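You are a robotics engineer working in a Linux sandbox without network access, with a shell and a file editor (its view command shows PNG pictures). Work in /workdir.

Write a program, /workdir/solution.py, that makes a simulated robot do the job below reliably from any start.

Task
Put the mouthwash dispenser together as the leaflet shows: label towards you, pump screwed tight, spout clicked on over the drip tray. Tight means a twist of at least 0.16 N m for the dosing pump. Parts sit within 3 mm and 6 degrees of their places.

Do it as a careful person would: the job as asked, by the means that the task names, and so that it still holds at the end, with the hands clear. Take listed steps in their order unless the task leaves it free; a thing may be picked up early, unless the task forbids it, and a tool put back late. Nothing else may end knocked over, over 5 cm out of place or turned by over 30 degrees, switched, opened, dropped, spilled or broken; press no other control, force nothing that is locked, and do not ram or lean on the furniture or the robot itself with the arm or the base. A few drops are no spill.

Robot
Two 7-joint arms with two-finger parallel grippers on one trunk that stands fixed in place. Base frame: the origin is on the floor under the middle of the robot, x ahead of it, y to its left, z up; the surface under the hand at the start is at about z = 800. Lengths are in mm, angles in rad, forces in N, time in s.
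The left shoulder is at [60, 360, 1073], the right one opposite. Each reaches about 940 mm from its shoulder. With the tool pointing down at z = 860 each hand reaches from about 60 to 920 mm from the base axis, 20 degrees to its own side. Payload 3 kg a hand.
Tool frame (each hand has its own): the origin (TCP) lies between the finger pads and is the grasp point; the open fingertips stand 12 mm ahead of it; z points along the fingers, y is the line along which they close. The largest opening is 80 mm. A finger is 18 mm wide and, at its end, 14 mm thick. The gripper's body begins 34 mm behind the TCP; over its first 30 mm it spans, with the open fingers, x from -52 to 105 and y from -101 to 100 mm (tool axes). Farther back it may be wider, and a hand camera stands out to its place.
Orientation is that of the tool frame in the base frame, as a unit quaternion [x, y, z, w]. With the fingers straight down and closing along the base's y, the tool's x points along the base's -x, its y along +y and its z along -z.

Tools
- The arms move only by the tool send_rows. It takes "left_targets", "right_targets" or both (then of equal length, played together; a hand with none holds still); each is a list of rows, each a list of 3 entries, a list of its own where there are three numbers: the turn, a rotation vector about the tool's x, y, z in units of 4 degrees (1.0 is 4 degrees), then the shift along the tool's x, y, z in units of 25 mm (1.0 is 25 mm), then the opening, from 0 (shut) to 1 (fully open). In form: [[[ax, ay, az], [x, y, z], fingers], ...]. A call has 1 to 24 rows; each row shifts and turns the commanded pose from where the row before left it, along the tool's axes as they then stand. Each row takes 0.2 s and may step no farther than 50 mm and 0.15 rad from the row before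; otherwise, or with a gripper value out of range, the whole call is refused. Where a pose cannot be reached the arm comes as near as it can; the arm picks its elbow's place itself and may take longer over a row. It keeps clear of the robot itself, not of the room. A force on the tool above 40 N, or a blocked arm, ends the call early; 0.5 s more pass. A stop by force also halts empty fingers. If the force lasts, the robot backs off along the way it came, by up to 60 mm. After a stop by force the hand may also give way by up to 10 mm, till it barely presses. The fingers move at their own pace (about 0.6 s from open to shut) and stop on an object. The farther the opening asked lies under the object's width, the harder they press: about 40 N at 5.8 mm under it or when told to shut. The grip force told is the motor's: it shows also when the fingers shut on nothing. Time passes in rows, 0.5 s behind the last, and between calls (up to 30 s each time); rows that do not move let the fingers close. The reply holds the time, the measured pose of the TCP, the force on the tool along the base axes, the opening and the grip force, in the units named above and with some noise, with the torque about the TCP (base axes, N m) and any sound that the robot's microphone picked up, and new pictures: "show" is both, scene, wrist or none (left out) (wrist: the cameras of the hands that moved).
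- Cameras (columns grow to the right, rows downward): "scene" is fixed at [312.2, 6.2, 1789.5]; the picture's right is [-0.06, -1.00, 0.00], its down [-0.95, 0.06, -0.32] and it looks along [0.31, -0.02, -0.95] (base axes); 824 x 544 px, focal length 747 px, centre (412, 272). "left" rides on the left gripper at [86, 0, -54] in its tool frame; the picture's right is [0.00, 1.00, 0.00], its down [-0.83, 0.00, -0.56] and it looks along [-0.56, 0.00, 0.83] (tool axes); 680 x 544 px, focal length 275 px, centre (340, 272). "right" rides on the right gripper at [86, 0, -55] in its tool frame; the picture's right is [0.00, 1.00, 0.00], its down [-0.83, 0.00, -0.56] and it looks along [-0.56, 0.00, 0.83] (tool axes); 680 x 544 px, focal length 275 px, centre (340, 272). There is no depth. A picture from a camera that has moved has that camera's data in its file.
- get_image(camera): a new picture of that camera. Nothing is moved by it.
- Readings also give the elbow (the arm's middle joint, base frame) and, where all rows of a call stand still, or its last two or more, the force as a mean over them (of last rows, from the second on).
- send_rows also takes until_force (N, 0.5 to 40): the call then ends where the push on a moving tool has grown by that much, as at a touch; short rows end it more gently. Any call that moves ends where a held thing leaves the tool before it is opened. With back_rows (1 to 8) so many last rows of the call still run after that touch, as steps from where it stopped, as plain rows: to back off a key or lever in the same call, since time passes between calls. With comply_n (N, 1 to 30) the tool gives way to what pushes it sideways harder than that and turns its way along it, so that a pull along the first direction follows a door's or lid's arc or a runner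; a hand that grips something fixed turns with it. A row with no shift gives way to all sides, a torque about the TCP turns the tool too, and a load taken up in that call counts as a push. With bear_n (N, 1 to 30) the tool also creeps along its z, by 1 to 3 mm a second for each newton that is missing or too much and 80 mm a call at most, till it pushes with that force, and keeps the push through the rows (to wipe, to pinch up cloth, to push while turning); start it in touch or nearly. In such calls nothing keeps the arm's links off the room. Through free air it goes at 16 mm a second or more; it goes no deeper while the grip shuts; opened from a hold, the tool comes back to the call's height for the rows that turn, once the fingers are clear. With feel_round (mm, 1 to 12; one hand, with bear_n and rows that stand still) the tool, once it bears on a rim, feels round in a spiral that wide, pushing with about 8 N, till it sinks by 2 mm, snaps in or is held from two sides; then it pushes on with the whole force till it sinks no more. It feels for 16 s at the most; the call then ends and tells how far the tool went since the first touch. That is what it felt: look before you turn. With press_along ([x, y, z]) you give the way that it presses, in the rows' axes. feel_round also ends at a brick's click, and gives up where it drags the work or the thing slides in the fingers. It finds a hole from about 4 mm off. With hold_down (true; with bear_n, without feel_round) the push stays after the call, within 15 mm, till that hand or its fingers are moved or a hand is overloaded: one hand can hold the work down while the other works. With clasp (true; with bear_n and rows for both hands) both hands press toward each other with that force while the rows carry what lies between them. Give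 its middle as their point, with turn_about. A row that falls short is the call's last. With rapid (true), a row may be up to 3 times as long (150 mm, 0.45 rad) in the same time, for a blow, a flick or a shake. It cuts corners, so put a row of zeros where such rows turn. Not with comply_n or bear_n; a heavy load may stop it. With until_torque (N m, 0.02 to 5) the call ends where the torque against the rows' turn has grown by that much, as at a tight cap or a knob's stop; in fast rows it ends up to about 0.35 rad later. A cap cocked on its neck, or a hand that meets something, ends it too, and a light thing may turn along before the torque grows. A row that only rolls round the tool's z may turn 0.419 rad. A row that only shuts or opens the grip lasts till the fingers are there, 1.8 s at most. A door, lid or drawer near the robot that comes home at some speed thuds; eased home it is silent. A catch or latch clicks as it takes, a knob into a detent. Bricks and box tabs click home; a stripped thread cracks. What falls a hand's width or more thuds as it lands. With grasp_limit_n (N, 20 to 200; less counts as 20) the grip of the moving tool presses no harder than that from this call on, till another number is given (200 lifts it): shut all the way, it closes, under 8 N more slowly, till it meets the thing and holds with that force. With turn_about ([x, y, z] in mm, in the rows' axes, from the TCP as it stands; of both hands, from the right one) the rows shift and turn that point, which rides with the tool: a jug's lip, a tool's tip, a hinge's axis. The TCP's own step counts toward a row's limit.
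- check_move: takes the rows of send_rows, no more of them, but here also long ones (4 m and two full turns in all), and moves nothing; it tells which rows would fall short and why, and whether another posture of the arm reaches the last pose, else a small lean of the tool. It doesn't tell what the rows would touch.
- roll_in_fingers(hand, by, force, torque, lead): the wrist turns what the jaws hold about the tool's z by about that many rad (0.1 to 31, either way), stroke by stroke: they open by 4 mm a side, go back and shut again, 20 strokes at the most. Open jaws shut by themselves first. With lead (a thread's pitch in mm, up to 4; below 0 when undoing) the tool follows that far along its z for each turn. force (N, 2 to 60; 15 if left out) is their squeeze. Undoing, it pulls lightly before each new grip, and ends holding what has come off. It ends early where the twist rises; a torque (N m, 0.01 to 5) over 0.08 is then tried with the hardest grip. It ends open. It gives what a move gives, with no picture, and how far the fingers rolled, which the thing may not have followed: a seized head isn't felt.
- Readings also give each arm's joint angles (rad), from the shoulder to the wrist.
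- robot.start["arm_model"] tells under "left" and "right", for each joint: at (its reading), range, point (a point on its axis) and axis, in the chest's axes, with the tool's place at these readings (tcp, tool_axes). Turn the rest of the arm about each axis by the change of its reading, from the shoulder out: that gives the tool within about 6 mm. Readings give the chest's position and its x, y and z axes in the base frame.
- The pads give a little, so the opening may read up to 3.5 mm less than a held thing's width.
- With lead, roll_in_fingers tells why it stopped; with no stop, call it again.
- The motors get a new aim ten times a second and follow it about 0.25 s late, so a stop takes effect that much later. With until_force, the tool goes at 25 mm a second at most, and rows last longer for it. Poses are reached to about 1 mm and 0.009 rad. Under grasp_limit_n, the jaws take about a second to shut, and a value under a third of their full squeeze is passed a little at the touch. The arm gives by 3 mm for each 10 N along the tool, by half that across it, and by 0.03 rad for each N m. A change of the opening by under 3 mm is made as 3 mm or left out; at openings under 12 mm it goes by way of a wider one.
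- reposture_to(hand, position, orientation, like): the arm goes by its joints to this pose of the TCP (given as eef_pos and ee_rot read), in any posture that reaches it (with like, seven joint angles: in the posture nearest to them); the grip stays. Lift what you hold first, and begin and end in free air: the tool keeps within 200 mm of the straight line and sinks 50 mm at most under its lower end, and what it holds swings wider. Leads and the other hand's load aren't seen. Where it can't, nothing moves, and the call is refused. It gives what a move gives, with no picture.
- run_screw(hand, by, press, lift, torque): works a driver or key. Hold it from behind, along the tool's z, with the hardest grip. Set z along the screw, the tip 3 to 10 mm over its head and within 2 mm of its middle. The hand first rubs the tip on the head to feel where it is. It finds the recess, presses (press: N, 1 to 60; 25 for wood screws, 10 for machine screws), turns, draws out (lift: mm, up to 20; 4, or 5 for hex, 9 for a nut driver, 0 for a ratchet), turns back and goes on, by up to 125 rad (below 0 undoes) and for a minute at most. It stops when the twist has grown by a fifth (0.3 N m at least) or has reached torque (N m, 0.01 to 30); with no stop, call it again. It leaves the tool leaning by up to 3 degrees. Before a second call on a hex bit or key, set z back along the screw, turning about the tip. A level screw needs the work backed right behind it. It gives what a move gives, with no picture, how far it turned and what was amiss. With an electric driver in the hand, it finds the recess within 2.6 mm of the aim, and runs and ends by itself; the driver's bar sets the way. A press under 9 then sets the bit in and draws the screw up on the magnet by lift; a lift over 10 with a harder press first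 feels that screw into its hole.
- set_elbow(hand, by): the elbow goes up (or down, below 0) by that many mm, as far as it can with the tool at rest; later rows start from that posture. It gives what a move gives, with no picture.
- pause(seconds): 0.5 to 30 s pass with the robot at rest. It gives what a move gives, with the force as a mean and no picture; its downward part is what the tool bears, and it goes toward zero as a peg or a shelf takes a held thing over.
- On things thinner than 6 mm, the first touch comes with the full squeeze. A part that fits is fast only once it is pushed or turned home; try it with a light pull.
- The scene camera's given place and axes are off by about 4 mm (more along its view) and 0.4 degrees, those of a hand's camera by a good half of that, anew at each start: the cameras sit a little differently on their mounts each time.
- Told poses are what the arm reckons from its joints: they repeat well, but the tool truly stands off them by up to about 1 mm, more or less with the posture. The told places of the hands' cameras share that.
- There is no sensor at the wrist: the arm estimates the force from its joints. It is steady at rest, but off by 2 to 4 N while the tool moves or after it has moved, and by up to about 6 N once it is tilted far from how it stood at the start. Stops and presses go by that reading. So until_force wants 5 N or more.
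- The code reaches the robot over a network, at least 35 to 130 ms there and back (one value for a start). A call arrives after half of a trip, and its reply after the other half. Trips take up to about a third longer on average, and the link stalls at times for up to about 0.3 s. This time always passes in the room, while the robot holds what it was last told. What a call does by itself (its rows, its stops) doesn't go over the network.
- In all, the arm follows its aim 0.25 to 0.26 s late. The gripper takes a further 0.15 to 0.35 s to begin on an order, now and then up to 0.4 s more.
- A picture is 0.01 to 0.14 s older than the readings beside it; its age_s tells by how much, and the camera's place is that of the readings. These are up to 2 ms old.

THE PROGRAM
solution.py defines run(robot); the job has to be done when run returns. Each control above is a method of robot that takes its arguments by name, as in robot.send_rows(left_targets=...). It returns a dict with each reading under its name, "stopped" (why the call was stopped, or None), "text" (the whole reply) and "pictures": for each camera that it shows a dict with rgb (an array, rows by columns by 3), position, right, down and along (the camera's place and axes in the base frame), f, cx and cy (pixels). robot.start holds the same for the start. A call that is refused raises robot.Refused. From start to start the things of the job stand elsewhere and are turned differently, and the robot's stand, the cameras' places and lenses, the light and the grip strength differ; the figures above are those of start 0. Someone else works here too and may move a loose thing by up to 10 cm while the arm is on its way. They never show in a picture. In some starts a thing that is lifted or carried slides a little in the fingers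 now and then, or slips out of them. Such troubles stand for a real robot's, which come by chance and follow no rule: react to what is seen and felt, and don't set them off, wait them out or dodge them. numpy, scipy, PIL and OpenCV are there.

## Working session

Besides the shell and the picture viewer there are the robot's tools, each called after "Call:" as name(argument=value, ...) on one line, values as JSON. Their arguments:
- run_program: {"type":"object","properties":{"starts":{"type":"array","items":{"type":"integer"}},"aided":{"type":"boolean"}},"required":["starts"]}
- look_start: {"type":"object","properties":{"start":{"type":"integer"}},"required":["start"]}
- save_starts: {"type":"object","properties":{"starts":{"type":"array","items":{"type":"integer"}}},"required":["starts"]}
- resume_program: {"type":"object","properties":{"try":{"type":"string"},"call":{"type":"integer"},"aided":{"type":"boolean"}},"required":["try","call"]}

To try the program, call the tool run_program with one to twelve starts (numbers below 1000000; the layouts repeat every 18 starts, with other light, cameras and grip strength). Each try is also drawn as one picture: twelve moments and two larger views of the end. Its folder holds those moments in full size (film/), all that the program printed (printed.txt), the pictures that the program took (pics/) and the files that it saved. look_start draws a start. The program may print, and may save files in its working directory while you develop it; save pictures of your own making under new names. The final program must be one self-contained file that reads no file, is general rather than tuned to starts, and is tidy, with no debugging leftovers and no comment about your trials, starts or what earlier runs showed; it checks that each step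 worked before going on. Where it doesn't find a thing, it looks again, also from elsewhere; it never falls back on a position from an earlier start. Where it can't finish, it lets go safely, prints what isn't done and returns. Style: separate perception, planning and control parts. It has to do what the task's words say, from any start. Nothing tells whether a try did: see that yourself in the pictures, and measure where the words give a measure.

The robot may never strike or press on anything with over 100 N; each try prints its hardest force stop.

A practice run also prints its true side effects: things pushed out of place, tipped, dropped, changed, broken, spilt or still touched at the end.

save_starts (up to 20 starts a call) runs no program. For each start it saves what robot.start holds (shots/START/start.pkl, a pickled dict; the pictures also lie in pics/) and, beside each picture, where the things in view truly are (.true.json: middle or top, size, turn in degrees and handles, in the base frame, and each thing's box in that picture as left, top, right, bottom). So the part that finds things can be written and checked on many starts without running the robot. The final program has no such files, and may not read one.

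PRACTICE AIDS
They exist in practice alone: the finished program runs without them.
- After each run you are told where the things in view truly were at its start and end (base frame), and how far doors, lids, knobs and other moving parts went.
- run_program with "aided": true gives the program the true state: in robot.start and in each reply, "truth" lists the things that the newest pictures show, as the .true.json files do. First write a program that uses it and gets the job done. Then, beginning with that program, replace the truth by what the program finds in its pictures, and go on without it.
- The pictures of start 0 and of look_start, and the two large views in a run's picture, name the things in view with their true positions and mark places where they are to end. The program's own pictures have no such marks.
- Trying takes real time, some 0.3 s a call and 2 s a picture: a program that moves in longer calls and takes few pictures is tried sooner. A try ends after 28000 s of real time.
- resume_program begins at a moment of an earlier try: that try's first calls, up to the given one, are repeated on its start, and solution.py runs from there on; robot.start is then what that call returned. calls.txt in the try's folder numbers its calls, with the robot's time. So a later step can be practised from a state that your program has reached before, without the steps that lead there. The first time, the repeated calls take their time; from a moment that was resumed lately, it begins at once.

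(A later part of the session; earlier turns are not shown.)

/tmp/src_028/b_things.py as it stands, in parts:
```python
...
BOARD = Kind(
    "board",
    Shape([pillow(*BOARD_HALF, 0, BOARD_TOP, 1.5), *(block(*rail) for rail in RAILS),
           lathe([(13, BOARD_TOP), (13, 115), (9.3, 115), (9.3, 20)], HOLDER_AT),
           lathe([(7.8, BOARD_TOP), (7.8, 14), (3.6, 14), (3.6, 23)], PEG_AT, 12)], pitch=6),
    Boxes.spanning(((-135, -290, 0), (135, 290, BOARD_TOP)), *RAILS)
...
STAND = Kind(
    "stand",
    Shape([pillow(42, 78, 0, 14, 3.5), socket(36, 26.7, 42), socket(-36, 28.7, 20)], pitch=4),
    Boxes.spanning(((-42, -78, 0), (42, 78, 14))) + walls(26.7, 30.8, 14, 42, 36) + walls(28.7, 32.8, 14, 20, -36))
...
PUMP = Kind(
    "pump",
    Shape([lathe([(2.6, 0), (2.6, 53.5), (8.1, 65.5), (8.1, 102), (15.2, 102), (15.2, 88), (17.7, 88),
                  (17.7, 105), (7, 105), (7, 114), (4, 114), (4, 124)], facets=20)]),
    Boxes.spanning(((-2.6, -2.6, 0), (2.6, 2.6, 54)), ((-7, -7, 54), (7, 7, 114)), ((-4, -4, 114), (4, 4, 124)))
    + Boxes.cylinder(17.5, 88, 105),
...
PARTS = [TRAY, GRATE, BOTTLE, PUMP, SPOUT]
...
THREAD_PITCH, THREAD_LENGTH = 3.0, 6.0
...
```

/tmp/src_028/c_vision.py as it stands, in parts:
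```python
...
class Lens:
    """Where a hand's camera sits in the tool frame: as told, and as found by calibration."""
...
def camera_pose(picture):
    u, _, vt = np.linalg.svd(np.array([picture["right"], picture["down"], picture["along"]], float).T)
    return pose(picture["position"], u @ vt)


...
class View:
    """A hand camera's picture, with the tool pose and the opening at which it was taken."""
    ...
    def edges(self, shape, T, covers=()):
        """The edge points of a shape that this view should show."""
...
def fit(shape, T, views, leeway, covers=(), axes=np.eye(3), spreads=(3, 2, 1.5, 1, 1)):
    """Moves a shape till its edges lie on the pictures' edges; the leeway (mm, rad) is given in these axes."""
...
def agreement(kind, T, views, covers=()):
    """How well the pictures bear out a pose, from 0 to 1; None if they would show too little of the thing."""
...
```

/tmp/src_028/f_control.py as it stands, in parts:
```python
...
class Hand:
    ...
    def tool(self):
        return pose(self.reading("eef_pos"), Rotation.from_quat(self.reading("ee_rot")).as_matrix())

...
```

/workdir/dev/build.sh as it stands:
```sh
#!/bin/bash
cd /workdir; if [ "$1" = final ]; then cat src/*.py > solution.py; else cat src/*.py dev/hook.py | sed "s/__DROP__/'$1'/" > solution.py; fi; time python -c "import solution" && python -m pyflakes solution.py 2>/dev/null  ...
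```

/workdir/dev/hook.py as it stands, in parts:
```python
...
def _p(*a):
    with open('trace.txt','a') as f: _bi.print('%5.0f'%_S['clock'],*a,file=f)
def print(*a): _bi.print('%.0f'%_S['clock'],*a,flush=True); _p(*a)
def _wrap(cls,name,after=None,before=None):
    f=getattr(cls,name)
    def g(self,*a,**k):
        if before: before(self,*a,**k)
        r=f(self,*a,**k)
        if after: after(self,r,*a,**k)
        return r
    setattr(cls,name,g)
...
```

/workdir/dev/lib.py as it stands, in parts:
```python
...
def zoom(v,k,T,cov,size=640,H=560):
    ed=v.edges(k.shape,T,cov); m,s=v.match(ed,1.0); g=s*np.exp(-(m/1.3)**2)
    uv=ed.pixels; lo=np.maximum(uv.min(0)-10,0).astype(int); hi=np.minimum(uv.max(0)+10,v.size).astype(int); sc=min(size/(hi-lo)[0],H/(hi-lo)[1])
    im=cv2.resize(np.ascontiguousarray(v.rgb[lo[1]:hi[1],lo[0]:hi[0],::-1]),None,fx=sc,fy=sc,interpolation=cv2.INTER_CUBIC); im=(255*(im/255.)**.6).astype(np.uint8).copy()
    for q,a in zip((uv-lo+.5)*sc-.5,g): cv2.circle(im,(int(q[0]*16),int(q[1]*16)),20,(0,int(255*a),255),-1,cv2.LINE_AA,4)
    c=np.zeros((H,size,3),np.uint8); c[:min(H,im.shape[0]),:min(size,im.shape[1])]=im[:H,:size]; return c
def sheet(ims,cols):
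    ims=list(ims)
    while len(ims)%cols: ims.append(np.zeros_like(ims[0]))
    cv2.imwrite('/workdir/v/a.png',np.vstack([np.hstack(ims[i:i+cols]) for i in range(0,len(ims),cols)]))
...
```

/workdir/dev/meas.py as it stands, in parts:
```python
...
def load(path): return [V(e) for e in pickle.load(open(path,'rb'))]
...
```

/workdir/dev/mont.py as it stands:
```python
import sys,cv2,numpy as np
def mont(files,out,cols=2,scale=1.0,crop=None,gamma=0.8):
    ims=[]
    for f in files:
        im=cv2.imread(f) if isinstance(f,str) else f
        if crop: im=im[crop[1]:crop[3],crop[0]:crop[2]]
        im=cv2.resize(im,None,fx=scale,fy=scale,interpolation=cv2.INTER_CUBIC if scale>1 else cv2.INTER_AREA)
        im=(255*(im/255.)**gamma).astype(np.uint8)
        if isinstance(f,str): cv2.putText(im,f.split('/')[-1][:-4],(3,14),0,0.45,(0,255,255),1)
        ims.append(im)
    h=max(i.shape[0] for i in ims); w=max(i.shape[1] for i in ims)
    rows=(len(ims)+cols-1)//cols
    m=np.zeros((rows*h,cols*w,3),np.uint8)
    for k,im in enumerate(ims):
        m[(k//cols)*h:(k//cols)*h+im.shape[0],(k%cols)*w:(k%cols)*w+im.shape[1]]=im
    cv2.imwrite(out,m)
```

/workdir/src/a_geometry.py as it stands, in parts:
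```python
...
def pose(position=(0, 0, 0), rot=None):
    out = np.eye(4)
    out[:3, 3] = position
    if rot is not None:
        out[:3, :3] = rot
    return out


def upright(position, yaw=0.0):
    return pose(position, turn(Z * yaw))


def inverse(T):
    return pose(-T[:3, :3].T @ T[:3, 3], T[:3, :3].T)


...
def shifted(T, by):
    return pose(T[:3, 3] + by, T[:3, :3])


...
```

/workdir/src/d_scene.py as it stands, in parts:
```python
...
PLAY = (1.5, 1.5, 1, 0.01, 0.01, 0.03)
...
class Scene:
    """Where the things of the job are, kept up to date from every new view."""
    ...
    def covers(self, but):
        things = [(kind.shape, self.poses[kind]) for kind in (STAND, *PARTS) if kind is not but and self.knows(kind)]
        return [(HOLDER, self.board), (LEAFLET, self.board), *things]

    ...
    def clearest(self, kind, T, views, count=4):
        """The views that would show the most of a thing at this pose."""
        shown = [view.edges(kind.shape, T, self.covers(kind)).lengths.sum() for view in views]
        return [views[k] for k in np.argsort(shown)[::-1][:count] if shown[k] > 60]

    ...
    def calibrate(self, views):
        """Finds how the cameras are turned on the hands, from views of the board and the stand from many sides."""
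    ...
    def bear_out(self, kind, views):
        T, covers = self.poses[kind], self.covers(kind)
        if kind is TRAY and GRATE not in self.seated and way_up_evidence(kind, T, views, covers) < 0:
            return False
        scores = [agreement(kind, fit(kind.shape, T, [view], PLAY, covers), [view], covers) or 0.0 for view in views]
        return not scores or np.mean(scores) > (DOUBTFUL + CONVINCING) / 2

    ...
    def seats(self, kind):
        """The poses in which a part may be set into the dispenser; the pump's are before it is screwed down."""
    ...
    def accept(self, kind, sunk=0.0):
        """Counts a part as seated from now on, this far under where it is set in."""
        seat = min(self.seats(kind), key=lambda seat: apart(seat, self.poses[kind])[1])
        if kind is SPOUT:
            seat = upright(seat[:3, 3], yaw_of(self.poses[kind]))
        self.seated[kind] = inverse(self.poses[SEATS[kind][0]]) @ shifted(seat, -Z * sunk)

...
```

View /workdir/v/a.png

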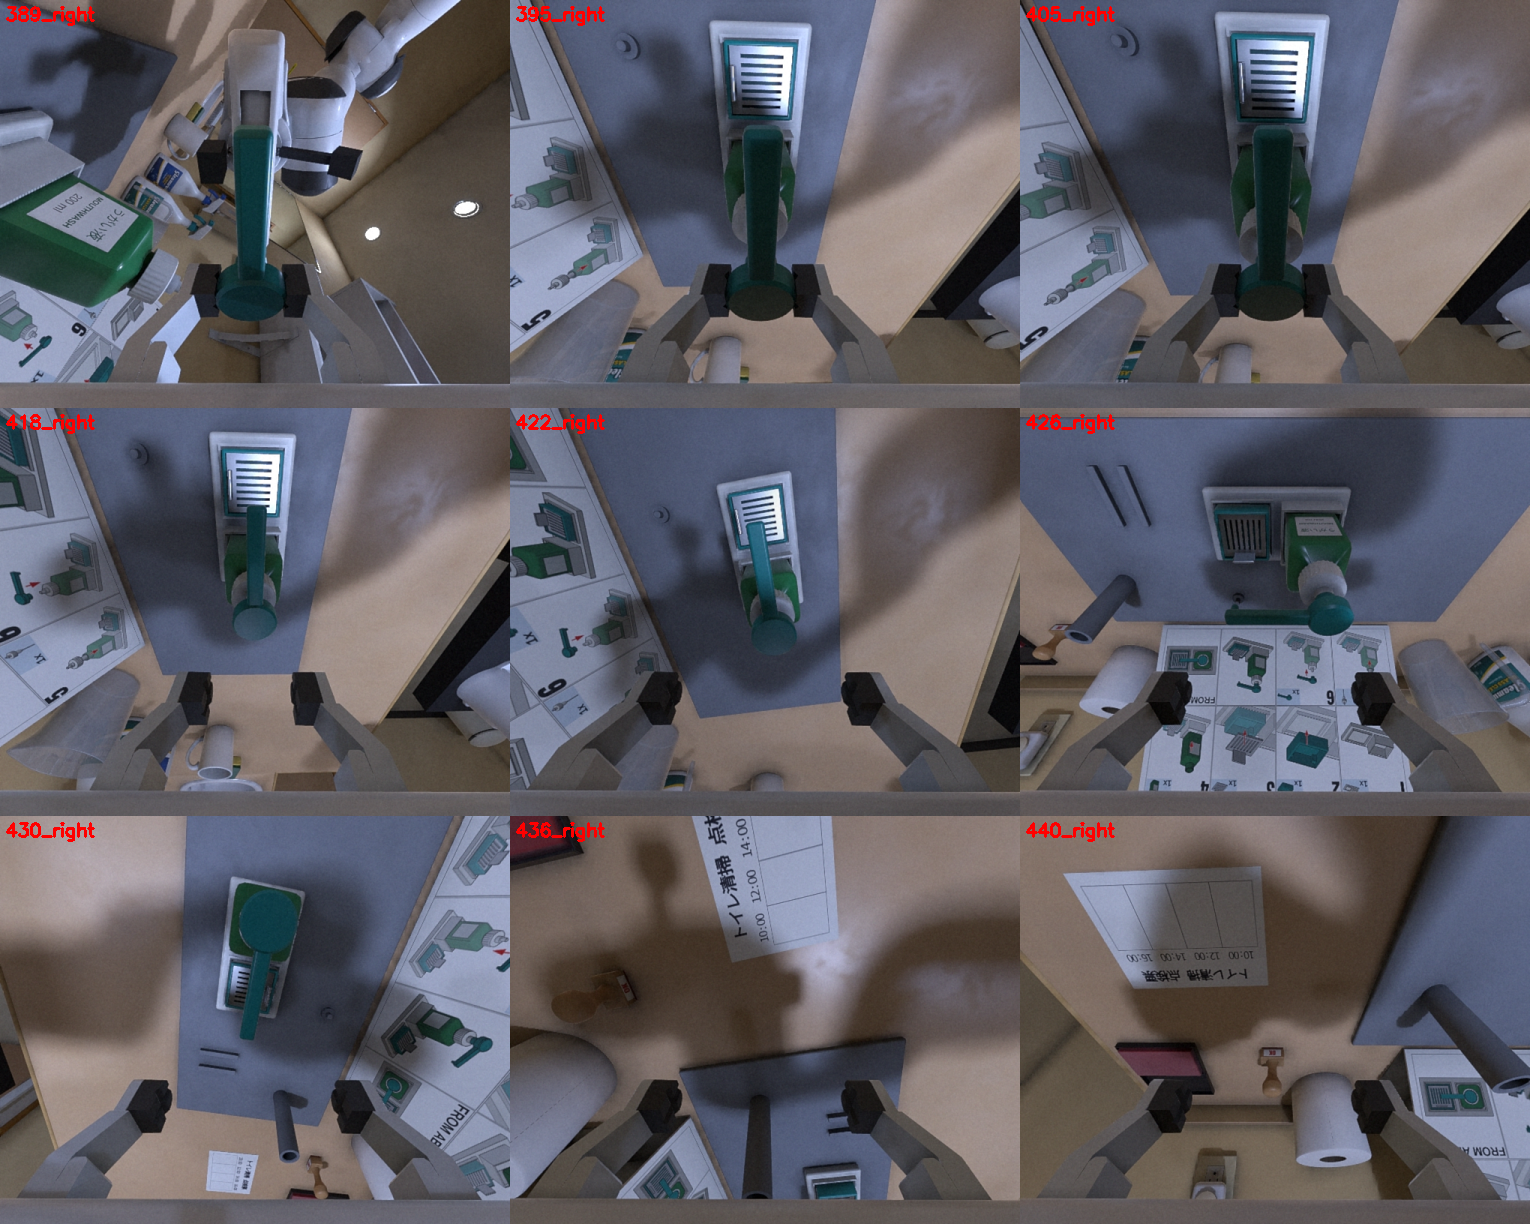

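```bash
cd /workdir; cat src/c_vision.py; cat dev/hook.py; cat dev/lib.py; cat dev/t_conf.py
```

```text
# ======================================================================================
# Perception: fitting known shapes to the pictures of the hand cameras
# ======================================================================================

class Lens:
    """Where a hand's camera sits in the tool frame: as told, and as found by calibration."""

    def __init__(self, told):
        self.told = self.mount = told
        self.quality = 0.0

    def calibrate(self, view, opening):
        """Finds the mount from where the finger pads show in a view, unless an earlier view showed them better."""
        view, shape = copy.copy(view), pads(opening)
        view.covers, view.lens = [], Lens(self.told)
        guesses = search(shape, [view.tool], lattice((9, 8, 9), 0.8, view.tool[:3, :3]), [view], (), 0.5, 3, 2.0)
        for T in guesses:
            T = fit(shape, T, [view], (3, 3, 3, 1e-4, 1e-4, 1e-4))
            quality = view.edge_agreement(view.edges(shape, T))
            if quality > max(self.quality, 0.4):
                self.mount, self.quality = inverse(T) @ view.tool @ self.told, quality


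def camera_pose(picture):
    u, _, vt = np.linalg.svd(np.array([picture["right"], picture["down"], picture["along"]], float).T)
    return pose(picture["position"], u @ vt)


def soft(value, low, high):
    return np.clip((value - low) / (high - low), 0, 1)


class View:
    """A hand camera's picture, with the tool pose and the opening at which it was taken."""

    def __init__(self, picture, tcp, opening, lens):
        self.lens, self.focal = lens, float(picture["f"])
        self.centre = np.array([picture["cx"], picture["cy"]]) - 0.5
        self.tool = pose(tcp, camera_pose(picture)[:3, :3] @ lens.told[:3, :3].T)
        self.covers = [(PALM, self.tool)] + [(FINGER, self.tool @ T) for T in finger_poses(opening)]
        self.rgb = np.asarray(picture["rgb"])[..., :3]
        self.size = np.array(self.rgb.shape[1::-1])
        level = np.log(cv2.GaussianBlur(self.rgb.astype(np.float32), (0, 0), 0.7) + 20)
        self.features = np.dstack([level.mean(2), level[..., 0] - level[..., 1], level[..., 2] - level[..., 1]])
        steps = np.linalg.norm(self.features[::4, 2:] - self.features[::4, :-2], axis=2) / 2
        self.faint = 0.012 + 1.5 * float(np.median(steps))
        self.heed = np.ones(self.rgb.shape[:2], np.float32)   # how much an edge counts at each pixel

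    def discounting(self, things):
        """A copy of the view in which the edges that belong to these known things count for little."""
        view = copy.copy(self)
        view.heed = self.heed.copy()
        for shape, T in things:
            edges = self.edges(shape, T, things)
            miss, strength = self.match(edges, 1.0)
            found = edges.pixels + miss[:, None] * edges.normals
            along = edges.normals[:, ::-1] * (0.5, -0.5) * edges.lengths[:, None]
            lines = np.stack([found - along, found + along], 1)[(strength > 0.3) & (np.abs(miss) < 2)]
            cv2.polylines(view.heed, np.round(lines * 8).astype(np.int32), False, 0.3, 3, shift=3)
        return view

    @property
    def camera(self):
        return self.tool @ self.lens.mount

    def project(self, points):
        """Pixels and depths of points in the base frame."""
        local = carry(inverse(self.camera), points)
        depth = local[..., 2]
        return local[..., :2] / np.maximum(depth, 1)[..., None] * self.focal + self.centre, depth

    def sees(self, points, covers=()):
        pixels, depth = self.project(points)
        seen = (depth > 20) & (pixels > 3).all(1) & (pixels < self.size - 4).all(1)
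        for shape, T in [*self.covers, *covers]:
            local = inverse(T)
            seen[seen] = ~shape.hides(carry(local, self.camera[:3, 3]), carry(local, points[seen]))
        return seen

    def colour_map(self, colour):
        """How much each pixel looks like a teal, green, slate or pale thing."""
        light, red, blue = cv2.split(self.features)
        if colour == "teal":
            return soft(-red - 0.7 * blue, 0.0, 0.12) * soft(blue - red / 4, -0.02, 0.06)
        if colour == "green":
            return soft(-red - 0.7 * blue, 0.0, 0.12) * soft(red / 4 - blue, -0.2, -0.1)
        if colour == "slate":
            return soft(blue - red, 0.0, 0.28)
        return light - (red + blue) / 3 + np.minimum(np.minimum(red, blue), 0)

    def edges(self, shape, T, covers=()):
        """The edge points of a shape that this view should show."""
        index = shape.showing(carry(inverse(T), self.camera[:3, 3]))
        points = carry(T, shape.points[index])
        seen = self.sees(points, covers)
        index, points = index[seen], points[seen]
        pixels = self.project(points)[0]
        along = (self.project(points + 0.1 * shape.tangents[index] @ T[:3, :3].T)[0] - pixels) * 10
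        spans = shape.lengths[index]
        return Edges(points, pixels, unit(along) @ np.array([[0, 1], [-1, 0]]),
                     np.linalg.norm(along, axis=1) * spans, spans)

    def match(self, edges, spread):
        """Offset to the likeliest picture edge across each model edge, and that edge's strength from 0 to 1."""
        if not len(edges.points):
            return np.zeros(0), np.zeros(0)
        reach = np.ceil(2 * spread + 2)
        offsets = np.arange(-reach, reach + 0.1, 0.5)
        line = edges.pixels[:, None] + offsets[:, None] * edges.normals[:, None]
        along = edges.normals[:, None, ::-1] * (1.5, -1.5)
        left, middle, right = (cv2.remap(self.features, (line + k * along).astype(np.float32), None, cv2.INTER_CUBIC,
                                         borderMode=cv2.BORDER_REPLICATE) for k in (-1, 0, 1))
        profile = (left + middle + right) / 3
        slope = np.linalg.norm(profile[:, 2:] - profile[:, :-2], axis=2)
        askew = np.linalg.norm(right - left, axis=2)[:, 2:-2] / 3
        before, peak, after, offsets = slope[:, :-2], slope[:, 1:-1], slope[:, 2:], offsets[2:-2]
        strength = peak ** 2 / (peak ** 2 + self.faint ** 2 + 4 * askew ** 2) * ((peak >= before) & (peak > after))
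        strength *= cv2.remap(self.heed, line[:, 2:-2].astype(np.float32), None, cv2.INTER_NEAREST)
        rows = np.arange(len(peak))
        best = np.argmax(strength * np.sqrt(peak) * np.exp(-offsets ** 2 / (2 * spread ** 2)), axis=1)
        before, peak, after = before[rows, best], peak[rows, best], after[rows, best]
        fine = 0.5 * (before - after) / np.minimum(before - 2 * peak + after, -1e-9)
        return offsets[best] + 0.5 * np.clip(fine, -0.5, 0.5), strength[rows, best]

    def edge_agreement(self, edges):
        """How much of the model edges' length lies on picture edges, from 0 to 1."""
        miss, strength = self.match(edges, 1.0)
        return np.sum(edges.lengths * strength * np.exp(-(miss / 1.3) ** 2)) / max(edges.lengths.sum(), 1)

    def colour_agreement(self, kind, T, covers):
        """Overlap between a coloured thing's silhouette and the pixels of its colour, from 0 to 1."""
        triangles, depth = self.project(carry(T, kind.shape.triangles))
        low = np.clip(triangles.min(axis=(0, 1)) - 8, 0, self.size - 1).astype(int)
        high = np.clip(triangles.max(axis=(0, 1)) + 8, low + 1, self.size).astype(int)
        silhouette = np.zeros((high - low)[::-1], np.uint8)
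        for corners in np.round((triangles[depth.min(1) > 10] - low) * 8).astype(np.int32):
            cv2.fillConvexPoly(silhouette, corners, 1, shift=3)
        near = cv2.dilate(silhouette, np.ones((13, 13), np.uint8))
        rows, columns = (k[::3] for k in np.nonzero(near))
        rays = np.c_[(np.c_[columns, rows] + low - self.centre) / self.focal, np.ones(len(rows))]
        seen = self.sees(carry(self.camera, rays * self.project(carry(T, kind.shape.middle))[1]), covers)
        inside = silhouette[rows, columns][seen]
        found = self.colour_map(kind.colour)[rows + low[1], columns + low[0]][seen]
        return np.sum(inside * found) / max(np.sum(np.maximum(inside, found)), 1)


@dataclass
class Edges:
    points: np.ndarray
    pixels: np.ndarray
    normals: np.ndarray
    lengths: np.ndarray   # how much of an edge each point stands for: in pixels,
    spans: np.ndarray     # and in mm


def pixel_rates(view, edges):
    """How fast each edge point moves across its edge in the picture as it moves in the base frame."""
    local = carry(inverse(view.camera), edges.points)
    slant = -np.sum(edges.normals * local[:, :2], 1) / local[:, 2]
    return np.c_[edges.normals, slant] * (view.focal / local[:, 2:]) @ view.camera[:3, :3].T


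def edge_equations(view, shape, T, covers, spread):
    """For each edge point: its miss in pixels, its weight, and how the shape's shift and turn would change the miss;
    then the same for a turn of the camera about the TCP."""
    edges = view.edges(shape, T, covers)
    miss, strength = view.match(edges, spread)
    shift = pixel_rates(view, edges)
    own = np.c_[shift, np.cross(edges.points - carry(T, shape.middle), shift)]
    camera = np.cross(shift, edges.points - view.tool[:3, 3]) @ view.tool[:3, :3]
    return miss, 0.3 * strength * np.minimum(edges.lengths / 4, 1), own, camera


def robust_step(rates, misses, weights, stiffness, moved, spread):
    """The step that best removes the misses, heeding wild ones little and the way moved so far as a spring."""
    step = np.zeros(len(moved))
    for _ in range(5):
        trusted = rates.T * (weights / (1 + ((misses - rates @ step) / (0.7 * spread)) ** 2) ** 2)
        step = np.linalg.solve(trusted @ rates + stiffness, trusted @ misses - stiffness @ moved)
    return step


def fit(shape, T, views, leeway, covers=(), axes=np.eye(3), spreads=(3, 2, 1.5, 1, 1)):
    """Moves a shape till its edges lie on the pictures' edges; the leeway (mm, rad) is given in these axes."""
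    both = np.kron(np.eye(2), axes)
    stiffness, moved = both @ np.diag(np.asarray(leeway, float) ** -2) @ both.T, np.zeros(6)
    for spread in spreads:
        misses, weights, rates, _ = map(np.concatenate, zip(*(edge_equations(view, shape, T, covers, spread)
                                                              for view in views)))
        step = robust_step(rates, misses, weights, stiffness, moved, spread)
        moved += step
        T = nudged(T, step, shape.middle)
    return T


def fit_with_lenses(shapes, poses, views, leeway):
    """Like `fit`, for several shapes at once, and turning each camera about its TCP as well."""
    lenses, poses = list(dict.fromkeys(view.lens for view in views)), list(poses)
    stiffness = np.diag(np.r_[np.tile(leeway, len(shapes)), np.full(3 * len(lenses), 0.005)] ** -2.0)
    moved = np.zeros(len(stiffness))
    for spread in (3, 2, 2, 1.5, 1.5, 1, 1, 1):
        equations = []
        for (shape, T), view in itertools.product(zip(shapes, poses), views):
            miss, weight, own, camera = edge_equations(view, shape, T, (), spread)
            equations.append((np.hstack([own * (other is shape) for other in shapes]
                                        + [camera * (lens is view.lens) for lens in lenses]), miss, weight))
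        step = robust_step(*map(np.concatenate, zip(*equations)), stiffness, moved, spread)
        moved += step
        poses = [nudged(T, step[6 * k:6 * k + 6], shape.middle) for k, (shape, T) in enumerate(zip(shapes, poses))]
        for lens, vector in zip(lenses, step[6 * len(shapes):].reshape(-1, 3)):
            lens.mount = pose(rot=turn(vector)) @ lens.mount
    return poses


def agreement(kind, T, views, covers=()):
    """How well the pictures bear out a pose, from 0 to 1; None if they would show too little of the thing."""
    scores, weights = [], []
    for view in views:
        edges = view.edges(kind.shape, T, covers)
        if edges.lengths.sum() < 60:
            continue
        score = view.edge_agreement(edges)
        if kind.colour in ("teal", "green"):
            score = np.sqrt(score * view.colour_agreement(kind, T, covers))
        scores.append(score)
        weights.append(edges.lengths.sum())
    return np.average(scores, weights=weights) if scores else None


def way_up_evidence(kind, T, views, covers):
    """How much the pictures speak for (over 0) or against the edges that tell which way up a thing is."""
    shown = [(view, view.edges(kind.shape.within(*kind.telltale), T, covers)) for view in views]
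    return sum(edges.lengths.sum() * (view.edge_agreement(edges) - 0.26) for view, edges in shown)


class EdgeMap:
    """Edge strength by direction round a point of the room, at about one pixel for each `grain` mm."""

    DIRECTIONS = 8

    def __init__(self, view, centre, radius, grain):
        pixel, depth = view.project(centre)
        native = view.focal / max(depth, 40)
        self.view, self.scale = view, min(1.0, 1 / (native * grain))
        self.low = np.clip(pixel - 2 * radius * native, 0, view.size - 40).astype(int)
        high = np.clip(pixel + 2 * radius * native, self.low + 40, view.size).astype(int)
        patch, heed = (cv2.resize(image[self.low[1]:high[1], self.low[0]:high[0]], None, fx=self.scale, fy=self.scale,
                                  interpolation=cv2.INTER_AREA) for image in (view.features, view.heed))
        gx, gy = (cv2.Sobel(patch, -1, k, 1 - k, scale=1 / 8) for k in (1, 0))
        xx, yy, xy = np.sum(gx * gx, 2), np.sum(gy * gy, 2), np.sum(gx * gy, 2)
        energy = xx + yy + 1e-9
        strength = cv2.erode(heed, None) * energy / (energy + (2 * view.faint) ** 2)
        maps = []
        for angle in np.arange(self.DIRECTIONS) * 2 * np.pi / self.DIRECTIONS:
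            aligned = np.maximum(((xx - yy) * np.cos(angle) + 2 * xy * np.sin(angle)) / energy, 0)
            response = (strength * aligned ** 2).astype(np.float32)
            maps.append(np.pad(0.6 * cv2.dilate(response, None) + 0.4 * response, 1))
        self.maps = np.array(maps)

    def score(self, edges, shifts):
        """For each shift of the edges: the edge length found in the picture, and the length looked for."""
        every = slice(None, None, len(edges.points) // 150 + 1)
        pixels = self.view.project(edges.points[every] + shifts[:, None])[0]
        cells = np.clip((pixels - self.low + 0.5) * self.scale + 1, 0, np.array(self.maps.shape[:0:-1]) - 1).astype(int)
        slant = np.arctan2(edges.normals[every, 1], edges.normals[every, 0])
        direction = np.round(slant / np.pi * self.DIRECTIONS).astype(int) % self.DIRECTIONS
        return self.maps[direction, cells[..., 1], cells[..., 0]] @ edges.lengths[every], edges.lengths[every].sum()


def search(shape, poses, shifts, views, covers=(), grain=1.0, count=3, distinct=10.0):
    """Of all the poses under all (or their own) shifts, the few distinct ones whose edges the pictures show best."""
    centre = np.mean([carry(T, shape.middle) for T in poses], axis=0)
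    maps = [EdgeMap(view, centre, shape.radius + np.abs(shifts).max(), grain) for view in views]
< truncated lines 276-311 >
...g, covers, axes)
    score = agreement(kind, T, [view], covers) or 0.0
    guesses = search(kind.shape, [expected], lattice(free[:3], 1.0, axes), [view], covers, 0.5, 3, 2.0)
    rival = best_fit(kind, [expected, *guesses], [view], free, covers, axes)
    margin = max(0.06, 60 / (view.edges(kind.shape, T, covers).lengths.sum() + 1))
    return rival if rival[1] > score + margin else (T, score)


def footprint(kind, cell):
    """A thing as it usually lies, seen from straight above: 1 on it, 0 round it and in its slots."""
    half = int((kind.shape.radius + 14) / cell)
    image = np.zeros((2 * half + 1,) * 2, np.float32)
    for polygons, value in ((kind.shape.triangles, 1), (kind.slots, 0)):
        for corners in polygons:
            flat = (corners - kind.shape.middle) @ kind.rests[0][:2].T / cell + half
            cv2.fillConvexPoly(image, np.round(flat * 16).astype(np.int32), value, shift=4)
    return image


def contrast(image, reach):
    return image - cv2.GaussianBlur(image, (0, 0), reach)


def blob_filter(image, margin):
    """A filter that is positive on a footprint and negative round it."""
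    around = cv2.dilate(image, cv2.getStructuringElement(cv2.MORPH_ELLIPSE, (2 * margin + 1,) * 2)) - image
    return image / image.sum() - around / around.sum()


def level_grid(centre, half, cell, height):
    xs, ys = (np.arange(c - h, c + h, cell) for c, h in zip(centre, half))
    return np.stack([*np.meshgrid(xs, ys), np.full((len(ys), len(xs)), height)], -1)


def from_above(view, colour, ground, known=()):
    """A view's colour map laid onto a level grid, and how well the view shows each cell past the known shapes."""
    pixels, depth = view.project(ground)
    pixels = pixels.astype(np.float32)
    free = np.ones(view.rgb.shape[:2], np.float32)
    for shape, T in [*view.covers, *known]:
        corners, distance = view.project(carry(T, shape.corners))
        if distance.max() > 5:
            cv2.fillConvexPoly(free, cv2.convexHull(np.clip(corners, -9999, 9999).astype(np.int32)), 0)
    seen = cv2.remap(cv2.erode(free, np.ones((5, 5))), pixels, None, cv2.INTER_NEAREST) * (depth > 20)
    flat = cv2.remap(view.colour_map(colour), pixels, None, cv2.INTER_LINEAR, borderMode=cv2.BORDER_REPLICATE)
    return flat, (seen * np.minimum(1, 300 / np.maximum(depth, 1)) ** 2).astype(np.float32)


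def likeness(flat, kernel, yaws):
    """For each cell of a map from above: how well the filter fits there, and at which yaw."""
    hub = ((len(kernel) - 1) / 2,) * 2
    best, best_yaw = np.zeros_like(flat), np.zeros_like(flat)
    for yaw in yaws:
        turned = cv2.warpAffine(kernel, cv2.getRotationMatrix2D(hub, -yaw / DEG, 1), kernel.shape)
        response = cv2.filter2D(flat, -1, turned - turned.mean(), borderType=cv2.BORDER_REPLICATE)
        best_yaw[response > best] = yaw
        best = np.maximum(best, response)
    return best, best_yaw


def peaks(response, ground, count):
    """The cells of the highest separate peaks."""
    response, found = response.copy(), []
    while len(found) < count and response.max() > 0.01:
        found.append(np.unravel_index(np.argmax(response), response.shape))
        response[np.linalg.norm(ground - ground[found[-1]], axis=2) < 35] = 0
    return found


# ---- development hook ----
import pickle as _pk, time as _tm, functools as _ft, builtins as _bi
np.set_printoptions(precision=1,suppress=True,linewidth=200)
_TN={'tray':'drip tray','grate':'drip grate','bottle':'square mouthwash bottle','pump':'dosing pump','spout':'pump spout','stand':'dispenser stand'}
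_S=dict(n=0,job=None,clock=0,log=[],drop=None,dropped=[],t0=_tm.time())
_DROP=__DROP__
def _p(*a):
    with open('trace.txt','a') as f: _bi.print('%5.0f'%_S['clock'],*a,file=f)
def print(*a): _bi.print('%.0f'%_S['clock'],*a,flush=True); _p(*a)
def _wrap(cls,name,after=None,before=None):
    f=getattr(cls,name)
    def g(self,*a,**k):
        if before: before(self,*a,**k)
        r=f(self,*a,**k)
        if after: after(self,r,*a,**k)
        return r
    setattr(cls,name,g)
_send0=Hand.send
def _send(h,poses,**k):
    job=_S['job']
    if job and job.holds_load(h) and job.load.kind.name in _DROP and job.load.kind not in _S['dropped'] and not k and len(poses)>1:
        if _S['drop'] is None: _S['drop']=int(_S['rng'].integers(4,32))
        if _S['drop']<len(poses):
            n=_S['drop']; rows=h.rows(poses[:n+3]); rows=rows+[[[0,0,0],[0,0,0],0]]*(n+3-len(rows))
            for r in rows[n:]: r[2]=min(1,(h.width+14)/80)
            rows+=[[[0,0,0],[0,0,0],rows[-1][2]]]*2
            cut=max(0,len(rows)-24)
            for part in (rows[:cut],rows[cut:]):
                if part: h.reply=h.robot.send_rows(**{h.name+'_targets':part})
            _S['dropped'].append(job.load.kind); _S['drop']=None; h.emptied=True
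            print('INJECTED drop of',job.load.kind.name,'at',h.tool[:3,3]); return 'injected'
        _S['drop']-=len(poses)
    return _send0(h,poses,**k)
Hand.send=_send
def _sent(h,r,*a,**k):
    _S['clock']=h.reply['clock']
    if r or 'heard' in h.reply: _p('   stop:',(r or '').split(': ')[-1][:45],h.reply.get('heard',''),h.tool[:3,3],'F',h.reading('ft_force'),'w',h.width)
_wrap(Hand,'send',_sent)
_wrap(Hand,'screw',lambda h,r,*a:_p('   screw',r,h.reply['stopped'],h.reply.get('fingers rolled'),h.tool[:3,3],h.reply.get('heard','')))
_wrap(Hand,'jaws',lambda h,r,o:o<80 and _p('   jaws %.0f -> %.1f'%(o,h.width)))
_call0=Hand.call
def _call(h,c,**k):
    r=_call0(h,c,**k)
    if c=='check_move' and 'fall short' in r['text']: _p('   not reachable',h.name,r['text'][:230].replace('\n',' '))
    return r
Hand.call=_call
def _tool(T): return '%s head %.0f lean %.0f'%(T[:3,3],heading(T)/DEG,np.arccos(min(1,-T[2,2]))/DEG)
_observe0=Scene.observe
def _log(job,hand):
    sc=job.scene; v=hand.view(); _S['n']+=1; poses={k:T for k,T in sc.poses.items() if k is not BOARD}
    if job.load: poses[job.load.kind]=v.tool@job.load.in_jaws
    truth={t['name']:t for t in hand.reply.get('truth') or []}; out=[]
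    im=np.ascontiguousarray((255*(v.rgb[...,::-1]/255.)**.7).astype(np.uint8))
    for k,T in poses.items():
        cov=[(j.shape,U) for j,U in poses.items() if j is not k and j not in sc.missing]+[(HOLDER,sc.board)]
        for q in v.edges(k.shape,T,cov).pixels: cv2.circle(im,(int(q[0]*16),int(q[1]*16)),8,(255,0,255) if k in sc.missing else (0,0,255),-1,cv2.LINE_AA,4)
        if np.linalg.norm(carry(T,k.shape.middle)-v.camera[:3,3])<220:
            a=agreement(k,T,[v],cov); t=truth.get(_TN[k.name])
            if a is not None: out.append('%s%s %.2f%s'%(k.name,'?'*(k in sc.missing),a,' %s'%(carry(T,k.shape.middle)-t['centre']) if t and k not in sc.seated else ''))
    cv2.putText(im,str(_S['n']),(5,20),0,.7,(0,255,255),2); cv2.imwrite('dbg%03d.jpg'%_S['n'],im)
    _S['log'].append(dict(n=_S['n'],hand=hand.name,tcp=hand.reading('eef_pos'),width=hand.width,told=hand.lens.told,mount=hand.lens.mount,pic=hand.reply['pictures'][hand.name],poses={k.name:T for k,T in poses.items()},board=sc.board,truth=truth,load=job.load and job.load.kind.name,missing=[k.name for k in sc.missing],seated={k.name:T for k,T in sc.seated.items()}))
    if out or STAND in sc.poses: _p('  look',_S['n'],hand.name[0],_tool(hand.tool),'j3 %.1f'%hand.reading('joint angles')[2],'|',', '.join(out))
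_look0=Job.look
def _look(job,hand):
    try: return _look0(job,hand)
    finally:
        if hand.name in (hand.reply.get('pictures') or {}): _log(job,hand)
Job.look=_look
_aside0=Job.put_aside
def _aside(job):
    if job.load.hand.name in (job.load.hand.reply.get('pictures') or {}): _log(job,job.load.hand)
    _p('PUT ASIDE'); _aside0(job)
Job.put_aside=_aside
_wrap(Job,'take',None,lambda j,k:_p('TAKE',k.name))
_wrap(Job,'seat',None,lambda j,g:_p('SEAT',j.load.kind.name))
_wrap(Job,'set_down',None,lambda j,g:_p('SET DOWN',j.load.kind.name,g[:3,3]))
_wrap(Job,'hand_over',None,lambda j,t:print('HAND OVER',j.load.kind.name,_tool(j.load.hand.tool),_tool(j.load.pose@t.tool)))
for _n in ('tighten','click','inspect'): _wrap(Job,_n,None,lambda j,*a,_n=_n:_p(_n.upper()))
_wrap(Scene,'find',lambda s,r,k:_p('  find',k.name,r,'%s tilt %.0f'%(carry(s.poses[k],k.shape.middle),tilt_of(s.poses[k])/DEG) if k in s.poses else '','%.0fs'%(_tm.process_time()-_S['t']),' '.join(_S['sg'])),lambda s,k:_S.update(t=_tm.process_time(),sg=[]))
_wrap(Scene,'sighting',lambda s,r,*a:_S['sg'].append('%.2f'%r.agreement))
_wrap(Scene,'off_seat',lambda s,r,k,T:r[0]<8 and _S.get('os')!=(k,'%.1f'%r[1]) and (_S.update(os=(k,'%.1f'%r[1])),_p('   off seat %s %.1f %.1f %.1f'%(k.name,r[0],r[1],r[2]/DEG))))
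_wrap(Job,'__init__',lambda j,r,robot:_S.update(job=j,rng=np.random.default_rng(int(np.asarray(robot.start['pictures']['left']['rgb']).sum()))))
_run0=run
def run(robot):
    try: _run0(robot)
    finally: _pk.dump(_S['log'],open('log.pkl','wb')); print('real %.0f s'%(_tm.time()-_S['t0']))
_plan0=Job.plan
def _plan(job,kind,holds):
    r=_plan0(job,kind,holds)
    _p('   plan',kind.name,len(holds),'holds;',', '.join('%s%s %.1f(%.1f w%.0f)'%(o.hold.arm.hand[0],'S' if o.seating else 'H' if o.taker else 'p',o.cost,o.hold.cost,o.hold.grip.width) for o in r[:4]))
    return r
Job.plan=_plan
_wrap(Hand,'feel_round',lambda h,r,w:_p('   feel_round',h.tool[:3,3]))
_wrap(Hand,'untwist',lambda h,r:_p('   untwisted',h.name,h.reading('joint angles'),h.reply['stopped']),lambda h:_p('   untwist',h.name,h.reading('joint angles')))
_wrap(Scene,'spout_askew',lambda s,r,T:_p('   askew %.1f'%(r/DEG)))

if 'two' in _DROP:
    CLICK_LEAN=-1
    _wrap(Job,'release',lambda j,r:globals().update(CLICK_LEAN=17*DEG) if _S.get('rel') is SPOUT and j.scene.poses[SPOUT][2,3]>930 else None,lambda j:_S.update(rel=j.load.kind))
import sys,glob,pickle,time,os
sys.path.insert(0,'/workdir/dev')
for _f in sorted(glob.glob('/workdir/src/[a-z]_*.py')): exec(compile(open(_f).read(),_f,'exec'))
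from mont import mont
np.set_printoptions(precision=1,suppress=True,linewidth=200)
LAY=pickle.load(open('/workdir/dev/layouts.pkl','rb'))
TN={'tray':'drip tray','grate':'drip grate','bottle':'square mouthwash bottle','pump':'dosing pump','spout':'pump spout','stand':'dispenser stand','board':'grey work board'}
def start_views(s):
    d=pickle.load(open(f'/workdir/shots/{s}/start.pkl','rb')); out=[]
    for h in ('left','right'):
        tool=pose(d[h+'_eef_pos'],Rotation.from_quat(d[h+'_ee_rot']).as_matrix())
        out.append(View(d['pictures'][h],tool[:3,3],80,Lens(inverse(tool)@camera_pose(d['pictures'][h]))))
    return out
def draw(v,pairs,size=500,pad=15,covers=(),text='',full=False):
    uv=np.vstack([v.edges(sh,T,covers).pixels for sh,T in pairs]); H,W=v.rgb.shape[:2]
    if len(uv)==0 or full: lo,hi=np.array([0,0]),np.array([W,H])
    else: lo=np.clip(uv.min(0)-pad,0,(W-20,H-20)).astype(int); hi=np.clip(uv.max(0)+pad,lo+10,(W,H)).astype(int)
    scale=size/max(hi-lo)
    im=cv2.resize(np.ascontiguousarray(v.rgb[lo[1]:hi[1],lo[0]:hi[0],::-1]),None,fx=scale,fy=scale,interpolation=cv2.INTER_CUBIC)
    im=(255*(im/255.)**.7).astype(np.uint8).copy()
    for q in (uv-lo+.5)*scale-.5:
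        cv2.circle(im,(int(q[0]*16),int(q[1]*16)),12,(0,0,255),-1,cv2.LINE_AA,4)
    cv2.putText(im,text,(3,14),0,.45,(0,255,255),1)
    return im
def load_survey(folder):
    log=pickle.load(open(folder+'/log.pkl','rb')); lenses={}; views=[]
    for e in log:
        lenses.setdefault(e['hand'],Lens(e['told']))
        views.append(View(e['pic'],e['tcp'],e['width'],lenses[e['hand']]))
    return views,lenses
SURVEYS=sorted(glob.glob('/workdir/runs/01[456]_start*'),key=lambda f:int(f.split('start')[1])%18)
def err(kind,T,s):
    t=LAY[s%18][TN[kind.name]]; d=carry(T,kind.shape.middle)-t['centre']
    if kind is PUMP: yaw=np.arctan2(-T[1,2],-T[0,2])
    elif kind is SPOUT: yaw=np.arctan2(T[1,0],T[0,0])
    else: yaw=yaw_of(T)-np.pi/2
    return d,wrap(yaw/DEG-t['yaw'],90 if kind.symmetry==4 else 360),tilt_of(T)/DEG-t['tilt']
KINDS={k.name:k for k in (STAND,*PARTS)}
def load_log(folder):
    log=pickle.load(open(folder+'/log.pkl','rb'))
    for e in log:
        L=Lens(e['told']); L.mount=[x for x in log if x['hand']==e['hand']][-1]['mount']
        e['view']=View(e['pic'],e['tcp'],e['width'],L); e['P']={KINDS[n]:T for n,T in e['poses'].items()}
    return {e['n']:e for e in log}
def covers_of(e,k): return [(j.shape,U) for j,U in e['P'].items() if j is not k]+[(HOLDER,e['board'])]
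def zoom(v,k,T,cov,size=640,H=560):
    ed=v.edges(k.shape,T,cov); m,s=v.match(ed,1.0); g=s*np.exp(-(m/1.3)**2)
    uv=ed.pixels; lo=np.maximum(uv.min(0)-10,0).astype(int); hi=np.minimum(uv.max(0)+10,v.size).astype(int); sc=min(size/(hi-lo)[0],H/(hi-lo)[1])
    im=cv2.resize(np.ascontiguousarray(v.rgb[lo[1]:hi[1],lo[0]:hi[0],::-1]),None,fx=sc,fy=sc,interpolation=cv2.INTER_CUBIC); im=(255*(im/255.)**.6).astype(np.uint8).copy()
    for q,a in zip((uv-lo+.5)*sc-.5,g): cv2.circle(im,(int(q[0]*16),int(q[1]*16)),20,(0,int(255*a),255),-1,cv2.LINE_AA,4)
    c=np.zeros((H,size,3),np.uint8); c[:min(H,im.shape[0]),:min(size,im.shape[1])]=im[:H,:size]; return c
def sheet(ims,cols):
    ims=list(ims)
    while len(ims)%cols: ims.append(np.zeros_like(ims[0]))
    cv2.imwrite('/workdir/v/a.png',np.vstack([np.hstack(ims[i:i+cols]) for i in range(0,len(ims),cols)]))
def truth_pose(e,k):
    t=e['truth'][TN[k.name]]; T=e['P'][k]; return shifted(T,np.array(t['centre'])-carry(T,k.shape.middle))
from lib import *
from multiprocessing import Pool
PLAY=(1.5,1.5,1,.01,.01,.03)
def sco(k,T,v,cov): return agreement(k,fit(k.shape,T,[v],PLAY,cov),[v],cov)
def one(f):
    out=[]
    if not os.path.exists(f+'/log.pkl'): return out
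    log=load_log(f); ns=[n for n in log if 'spout' in log[n].get('seated',{})]
    if len(ns)<3: return out
    es=[log[n] for n in ns[-3:]]; e=es[-1]
    for k in PARTS:
        cov=covers_of(e,k); out.append(('in',k.name,f[-11:],[sco(k,e['P'][k],x['view'],cov) for x in es],agreement(k,e['P'][k],[x['view'] for x in es],cov)))
        far=[x for x in log.values() if x['n']>8 and not x['load'] and k.name not in x['seated'] and (SEATS[k][0] is STAND or SEATS[k][0].name in x['seated']) and STAND in x['P'] and apart(x['P'][STAND],e['P'][STAND])[0]<3 and k in x['P'] and apart(x['P'][k],e['P'][k])[0]>30 and np.linalg.norm(x['view'].camera[:3,3]-e['P'][k][:3,3])<280]
        s=[sco(k,e['P'][k],x['view'],covers_of(x,k)) for x in far[:3]]
        if any(s): out.append(('out',k.name,f[-11:],s,0))
    return out
if __name__=='__main__':
    with Pool(2) as p: R=sum(p.map(one,sorted(glob.glob('/workdir/runs/02[2367]_start*')),1),[])
    for w in ('in','out'):
        for k in PARTS:
            r=[[a for a in x[3] if a is not None] for x in R if x[0]==w and x[1]==k.name]; r=[a for a in r if a]
            if r: print(w,k.name,len(r),'max',np.percentile([max(a) for a in r],[0,10,50,90,100]).round(2).tolist(),'mean',np.percentile([np.mean(a) for a in r],[0,10,50,90,100]).round(2).tolist(),'plain',np.percentile([x[4] or 0 for x in R if x[0]==w and x[1]==k.name],[0,10,50]).round(2).tolist())
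```

```bash
cd /workdir; export OMP_NUM_THREADS=1; cat > dev/t_insp.py <<'E'
from lib import *
import json,re
def pic(run,n):
    j=json.load(open(f'{run}/pics/{n}.json')); j['rgb']=cv2.imread(f'{run}/pics/{n}.png')[...,::-1]; return j
def views_of(run,names):
    hand=names[0].split('_')[1]
    told=pose((86,0,-54.5),np.array([[0,1,0],[-.83,0,-.56],[-.56,0,.83]]).T); u,_,vt=np.linalg.svd(told[:3,:3]); told[:3,:3]=u@vt
    L=Lens(told); out=[]
    for n in names:
        p=pic(run,n); tool=camera_pose(p)@inverse(told); v=View(p,tool[:3,3],80,L); L.calibrate(v,80); out.append(v)
    return out
run='/workdir/runs/032_start130'
vs=views_of(run,['422_right','426_right','430_right'])
sc=Scene(); sc.poses[BOARD]=upright((740,-60,800),0); sc.poses[STAND]=upright((700,-60,809),0)
sc.calibrate(vs); sc.missing={}
for k in PARTS:
    sc.poses[k]=shifted(sc.seats(k)[0],-Z*THREAD_LENGTH*(k is PUMP)); sc.accept(k,THREAD_LENGTH*(k is PUMP))
for k in PARTS:
    T,cov=sc.poses[k],sc.covers(k)
    print(k.name,[(round(v.edges(k.shape,T,cov).lengths.sum()),round(agreement(k,fit(k.shape,T,[v],PLAY,cov),[v],cov) or -1,2)) for v in vs], sc.bear_out(k,sc.clearest(k,T,vs,3)))
sheet([zoom(v,PUMP,sc.poses[PUMP],sc.covers(PUMP),420,400) for v in vs if len(v.edges(PUMP.shape,sc.poses[PUMP],sc.covers(PUMP)).points)],3)
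E
cd dev; python t_insp.py
```

```text
tray [(1074, np.float64(0.62)), (832, np.float64(0.54)), (777, np.float64(0.66))] True
grate [(780, np.float64(0.87)), (923, np.float64(0.89)), (437, np.float64(0.78))] True
bottle [(186, np.float64(0.8)), (212, np.float64(0.68)), (297, np.float64(0.85))] True
pump [(156, np.float64(0.63)), (282, np.float64(0.57)), (70, np.float64(0.79))] True
spout [(690, np.float64(0.76)), (658, np.float64(0.84)), (747, np.float64(0.73))] True
```

```bash
cd /workdir; cat >> dev/hook.py <<'E'
_bear0=Scene.bear_out
def _bear(s,kind,views):
    T,cov=s.poses[kind],s.covers(kind); r=_bear0(s,kind,views)
    _p('   bear out',kind.name,r,T[:3,3],[(round(v.edges(kind.shape,T,cov).lengths.sum()),'%.2f'%(agreement(kind,fit(kind.shape,T,[v],PLAY,cov),[v],cov) or 0)) for v in views]); return r
Scene.bear_out=_bear
_wrap(Scene,'lose',None,lambda s,k,*a:_p('   LOSE',k.name))
MOST_SECONDS=1100
E
dev/build.sh
```

```text
real	0m0.678s
user	0m0.832s
sys	0m0.048s
```

Call:
run_program(starts=[130])

```text
start 130: the program ran to its end; ended at 402 s after 209 calls; force stops 0; side effects: none; picture: runs/033_start130/film.png
truly, at the start (base frame, mm): drip tray middle [693.0, 236.0, 819.0], turned 146.0 degrees; drip grate middle [673.0, -267.0, 825.0], turned 27.0 degrees; square mouthwash bottle middle [783.0, 47.0, 865.0], turned -95.0 degrees; dosing pump middle [620.0, -176.0, 822.0], turned -97.0 degrees; pump spout middle [666.0, 92.0, 818.0], turned 173.0 degrees; dispenser stand middle [700.0, -60.0, 830.0], turned -90.0 degrees; grey work board middle [740.0, -60.0, 857.0], turned -90.0 degrees
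truly, at the end (base frame, mm): drip tray middle [700.0, -96.0, 834.0], turned 0.0 degrees; drip grate middle [700.0, -96.0, 849.0], turned -90.0 degrees; square mouthwash bottle middle [700.0, -24.0, 879.0], turned -89.0 degrees; dosing pump middle [700.0, -24.0, 896.0], turned -89.0 degrees; pump spout middle [699.0, -52.0, 959.0], turned -90.0 degrees
truly, parts that move: glass cleaner spray trigger turns from 0 (shut) to 20 (open) degrees: -0 at the start, -0 to -0 on the way, -0 at the end; bathroom cleaner spray trigger turns from 0 (shut) to 20 (open) degrees: -0 at the start, -0 to -0 on the way, -0 at the end
402 The dispenser is put together.
402 real 1160 s
```

```bash
cd /workdir; dev/build.sh final; md5sum solution.py; tail -32 runs/033_start130/trace.txt | cut -c1-220; uptime
```

```text
f4ca563f6a78340f4781f3a794997118  solution.py
  326    jaws 48 -> 47.7
  328   look 34 l [699.8 -23.5 994.4] head -94 lean 0 j3 0.4 | bottle 0.83, pump 0.61
  328    off seat pump 0.1 -4.7 0.8
  328 TAKE spout
  328    plan spout 96 holds; lS 1.8(1.8 w30), rS 1.8(1.8 w30), lS 2.2(2.1 w30), rS 2.2(2.1 w30)
  333   look 35 l [685.1  85.6 896.8] head -44 lean 7 j3 0.2 | spout 0.81, bottle 0.47
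  336   look 36 l [689.4  88.4 856. ] head -44 lean 7 j3 0.2 | spout 0.88
  342    jaws 0 -> 28.8
  344   look 37 l [692.8  90.2 844.6] head -45 lean 7 j3 0.2 | spout 0.81
  344    plan spout 1 holds; lS 0.0(0.0 w29)
  351 SEAT spout
  352   look 38 l [700.  -24.1 985. ] head 51 lean 0 j3 0.0 | stand 0.74, tray 0.61, grate 0.92, bottle 0.72, pump 0.62, spout 0.84
  358    stop: the force on the tool changed by as much as w  [699.6 -23.9 966.1] F [ 1.5  0.  -0.5] w 28.8
  358    off seat spout 0.4 1.7 0.2
  359   look 39 l [699.7 -23.9 966.1] head 52 lean 1 j3 0.0 | stand 0.79, tray 0.61, grate 0.92, bottle 0.70, pump 0.59, spout 0.83
  359    askew 0.2
  372    stop:  snap [701.1 -24.7 964.3] F [-0.3  3.4 22.7] w 28.8
  374    jaws 39 -> 38.6
  377   look 40 l [ 699.9  -24.8 1023.8] head 52 lean 1 j3 0.0 | bottle 0.70, pump 0.50, spout 0.84
  377    off seat spout 0.7 0.4 1.0
  377 INSPECT
  382   look 41 l [ 706.9  -24.4 1018.7] head 80 lean 10 j3 0.0 | bottle 0.75, pump 0.61, spout 0.79
  388   look 42 l [ 689.   -60.8 1022.9] head 0 lean 10 j3 0.1 | bottle 0.67, pump 0.57, spout 0.87
  395   look 43 l [ 702.8  -73.4 1022.1] head -80 lean 0 j3 0.4 | bottle 0.83, pump 0.58, spout 0.79
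  395    bear out tray True [700.1 -95.4 822.8] [(1079, '0.67'), (821, '0.59'), (481, '0.66')]
  395    bear out grate True [700.1 -95.4 837.9] [(911, '0.87'), (784, '0.89'), (340, '0.84')]
  395    bear out bottle True [700.1 -23.3 822.8] [(255, '0.88'), (209, '0.68'), (185, '0.82')]
  395    bear out pump True [700.1 -23.3 833.8] [(279, '0.67'), (213, '0.66'), (155, '0.70')]
  395    bear out spout True [700.  -23.9 947.9] [(778, '0.80'), (688, '0.79'), (664, '0.89')]
  395    askew -0.6
  402 The dispenser is put together.
  402 real 1160 s
 02:08:29 up 16:34,  0 users,  load average: 0.00, 0.02, 0.06
real	0m0.742s
user	0m0.809s
sys	0m0.092s
```

Call:
save_starts(starts=[130])

```text
shots/130: start.pkl, pics/000_scene.true.json, pics/000_right.true.json, pics/000_left.true.json
```

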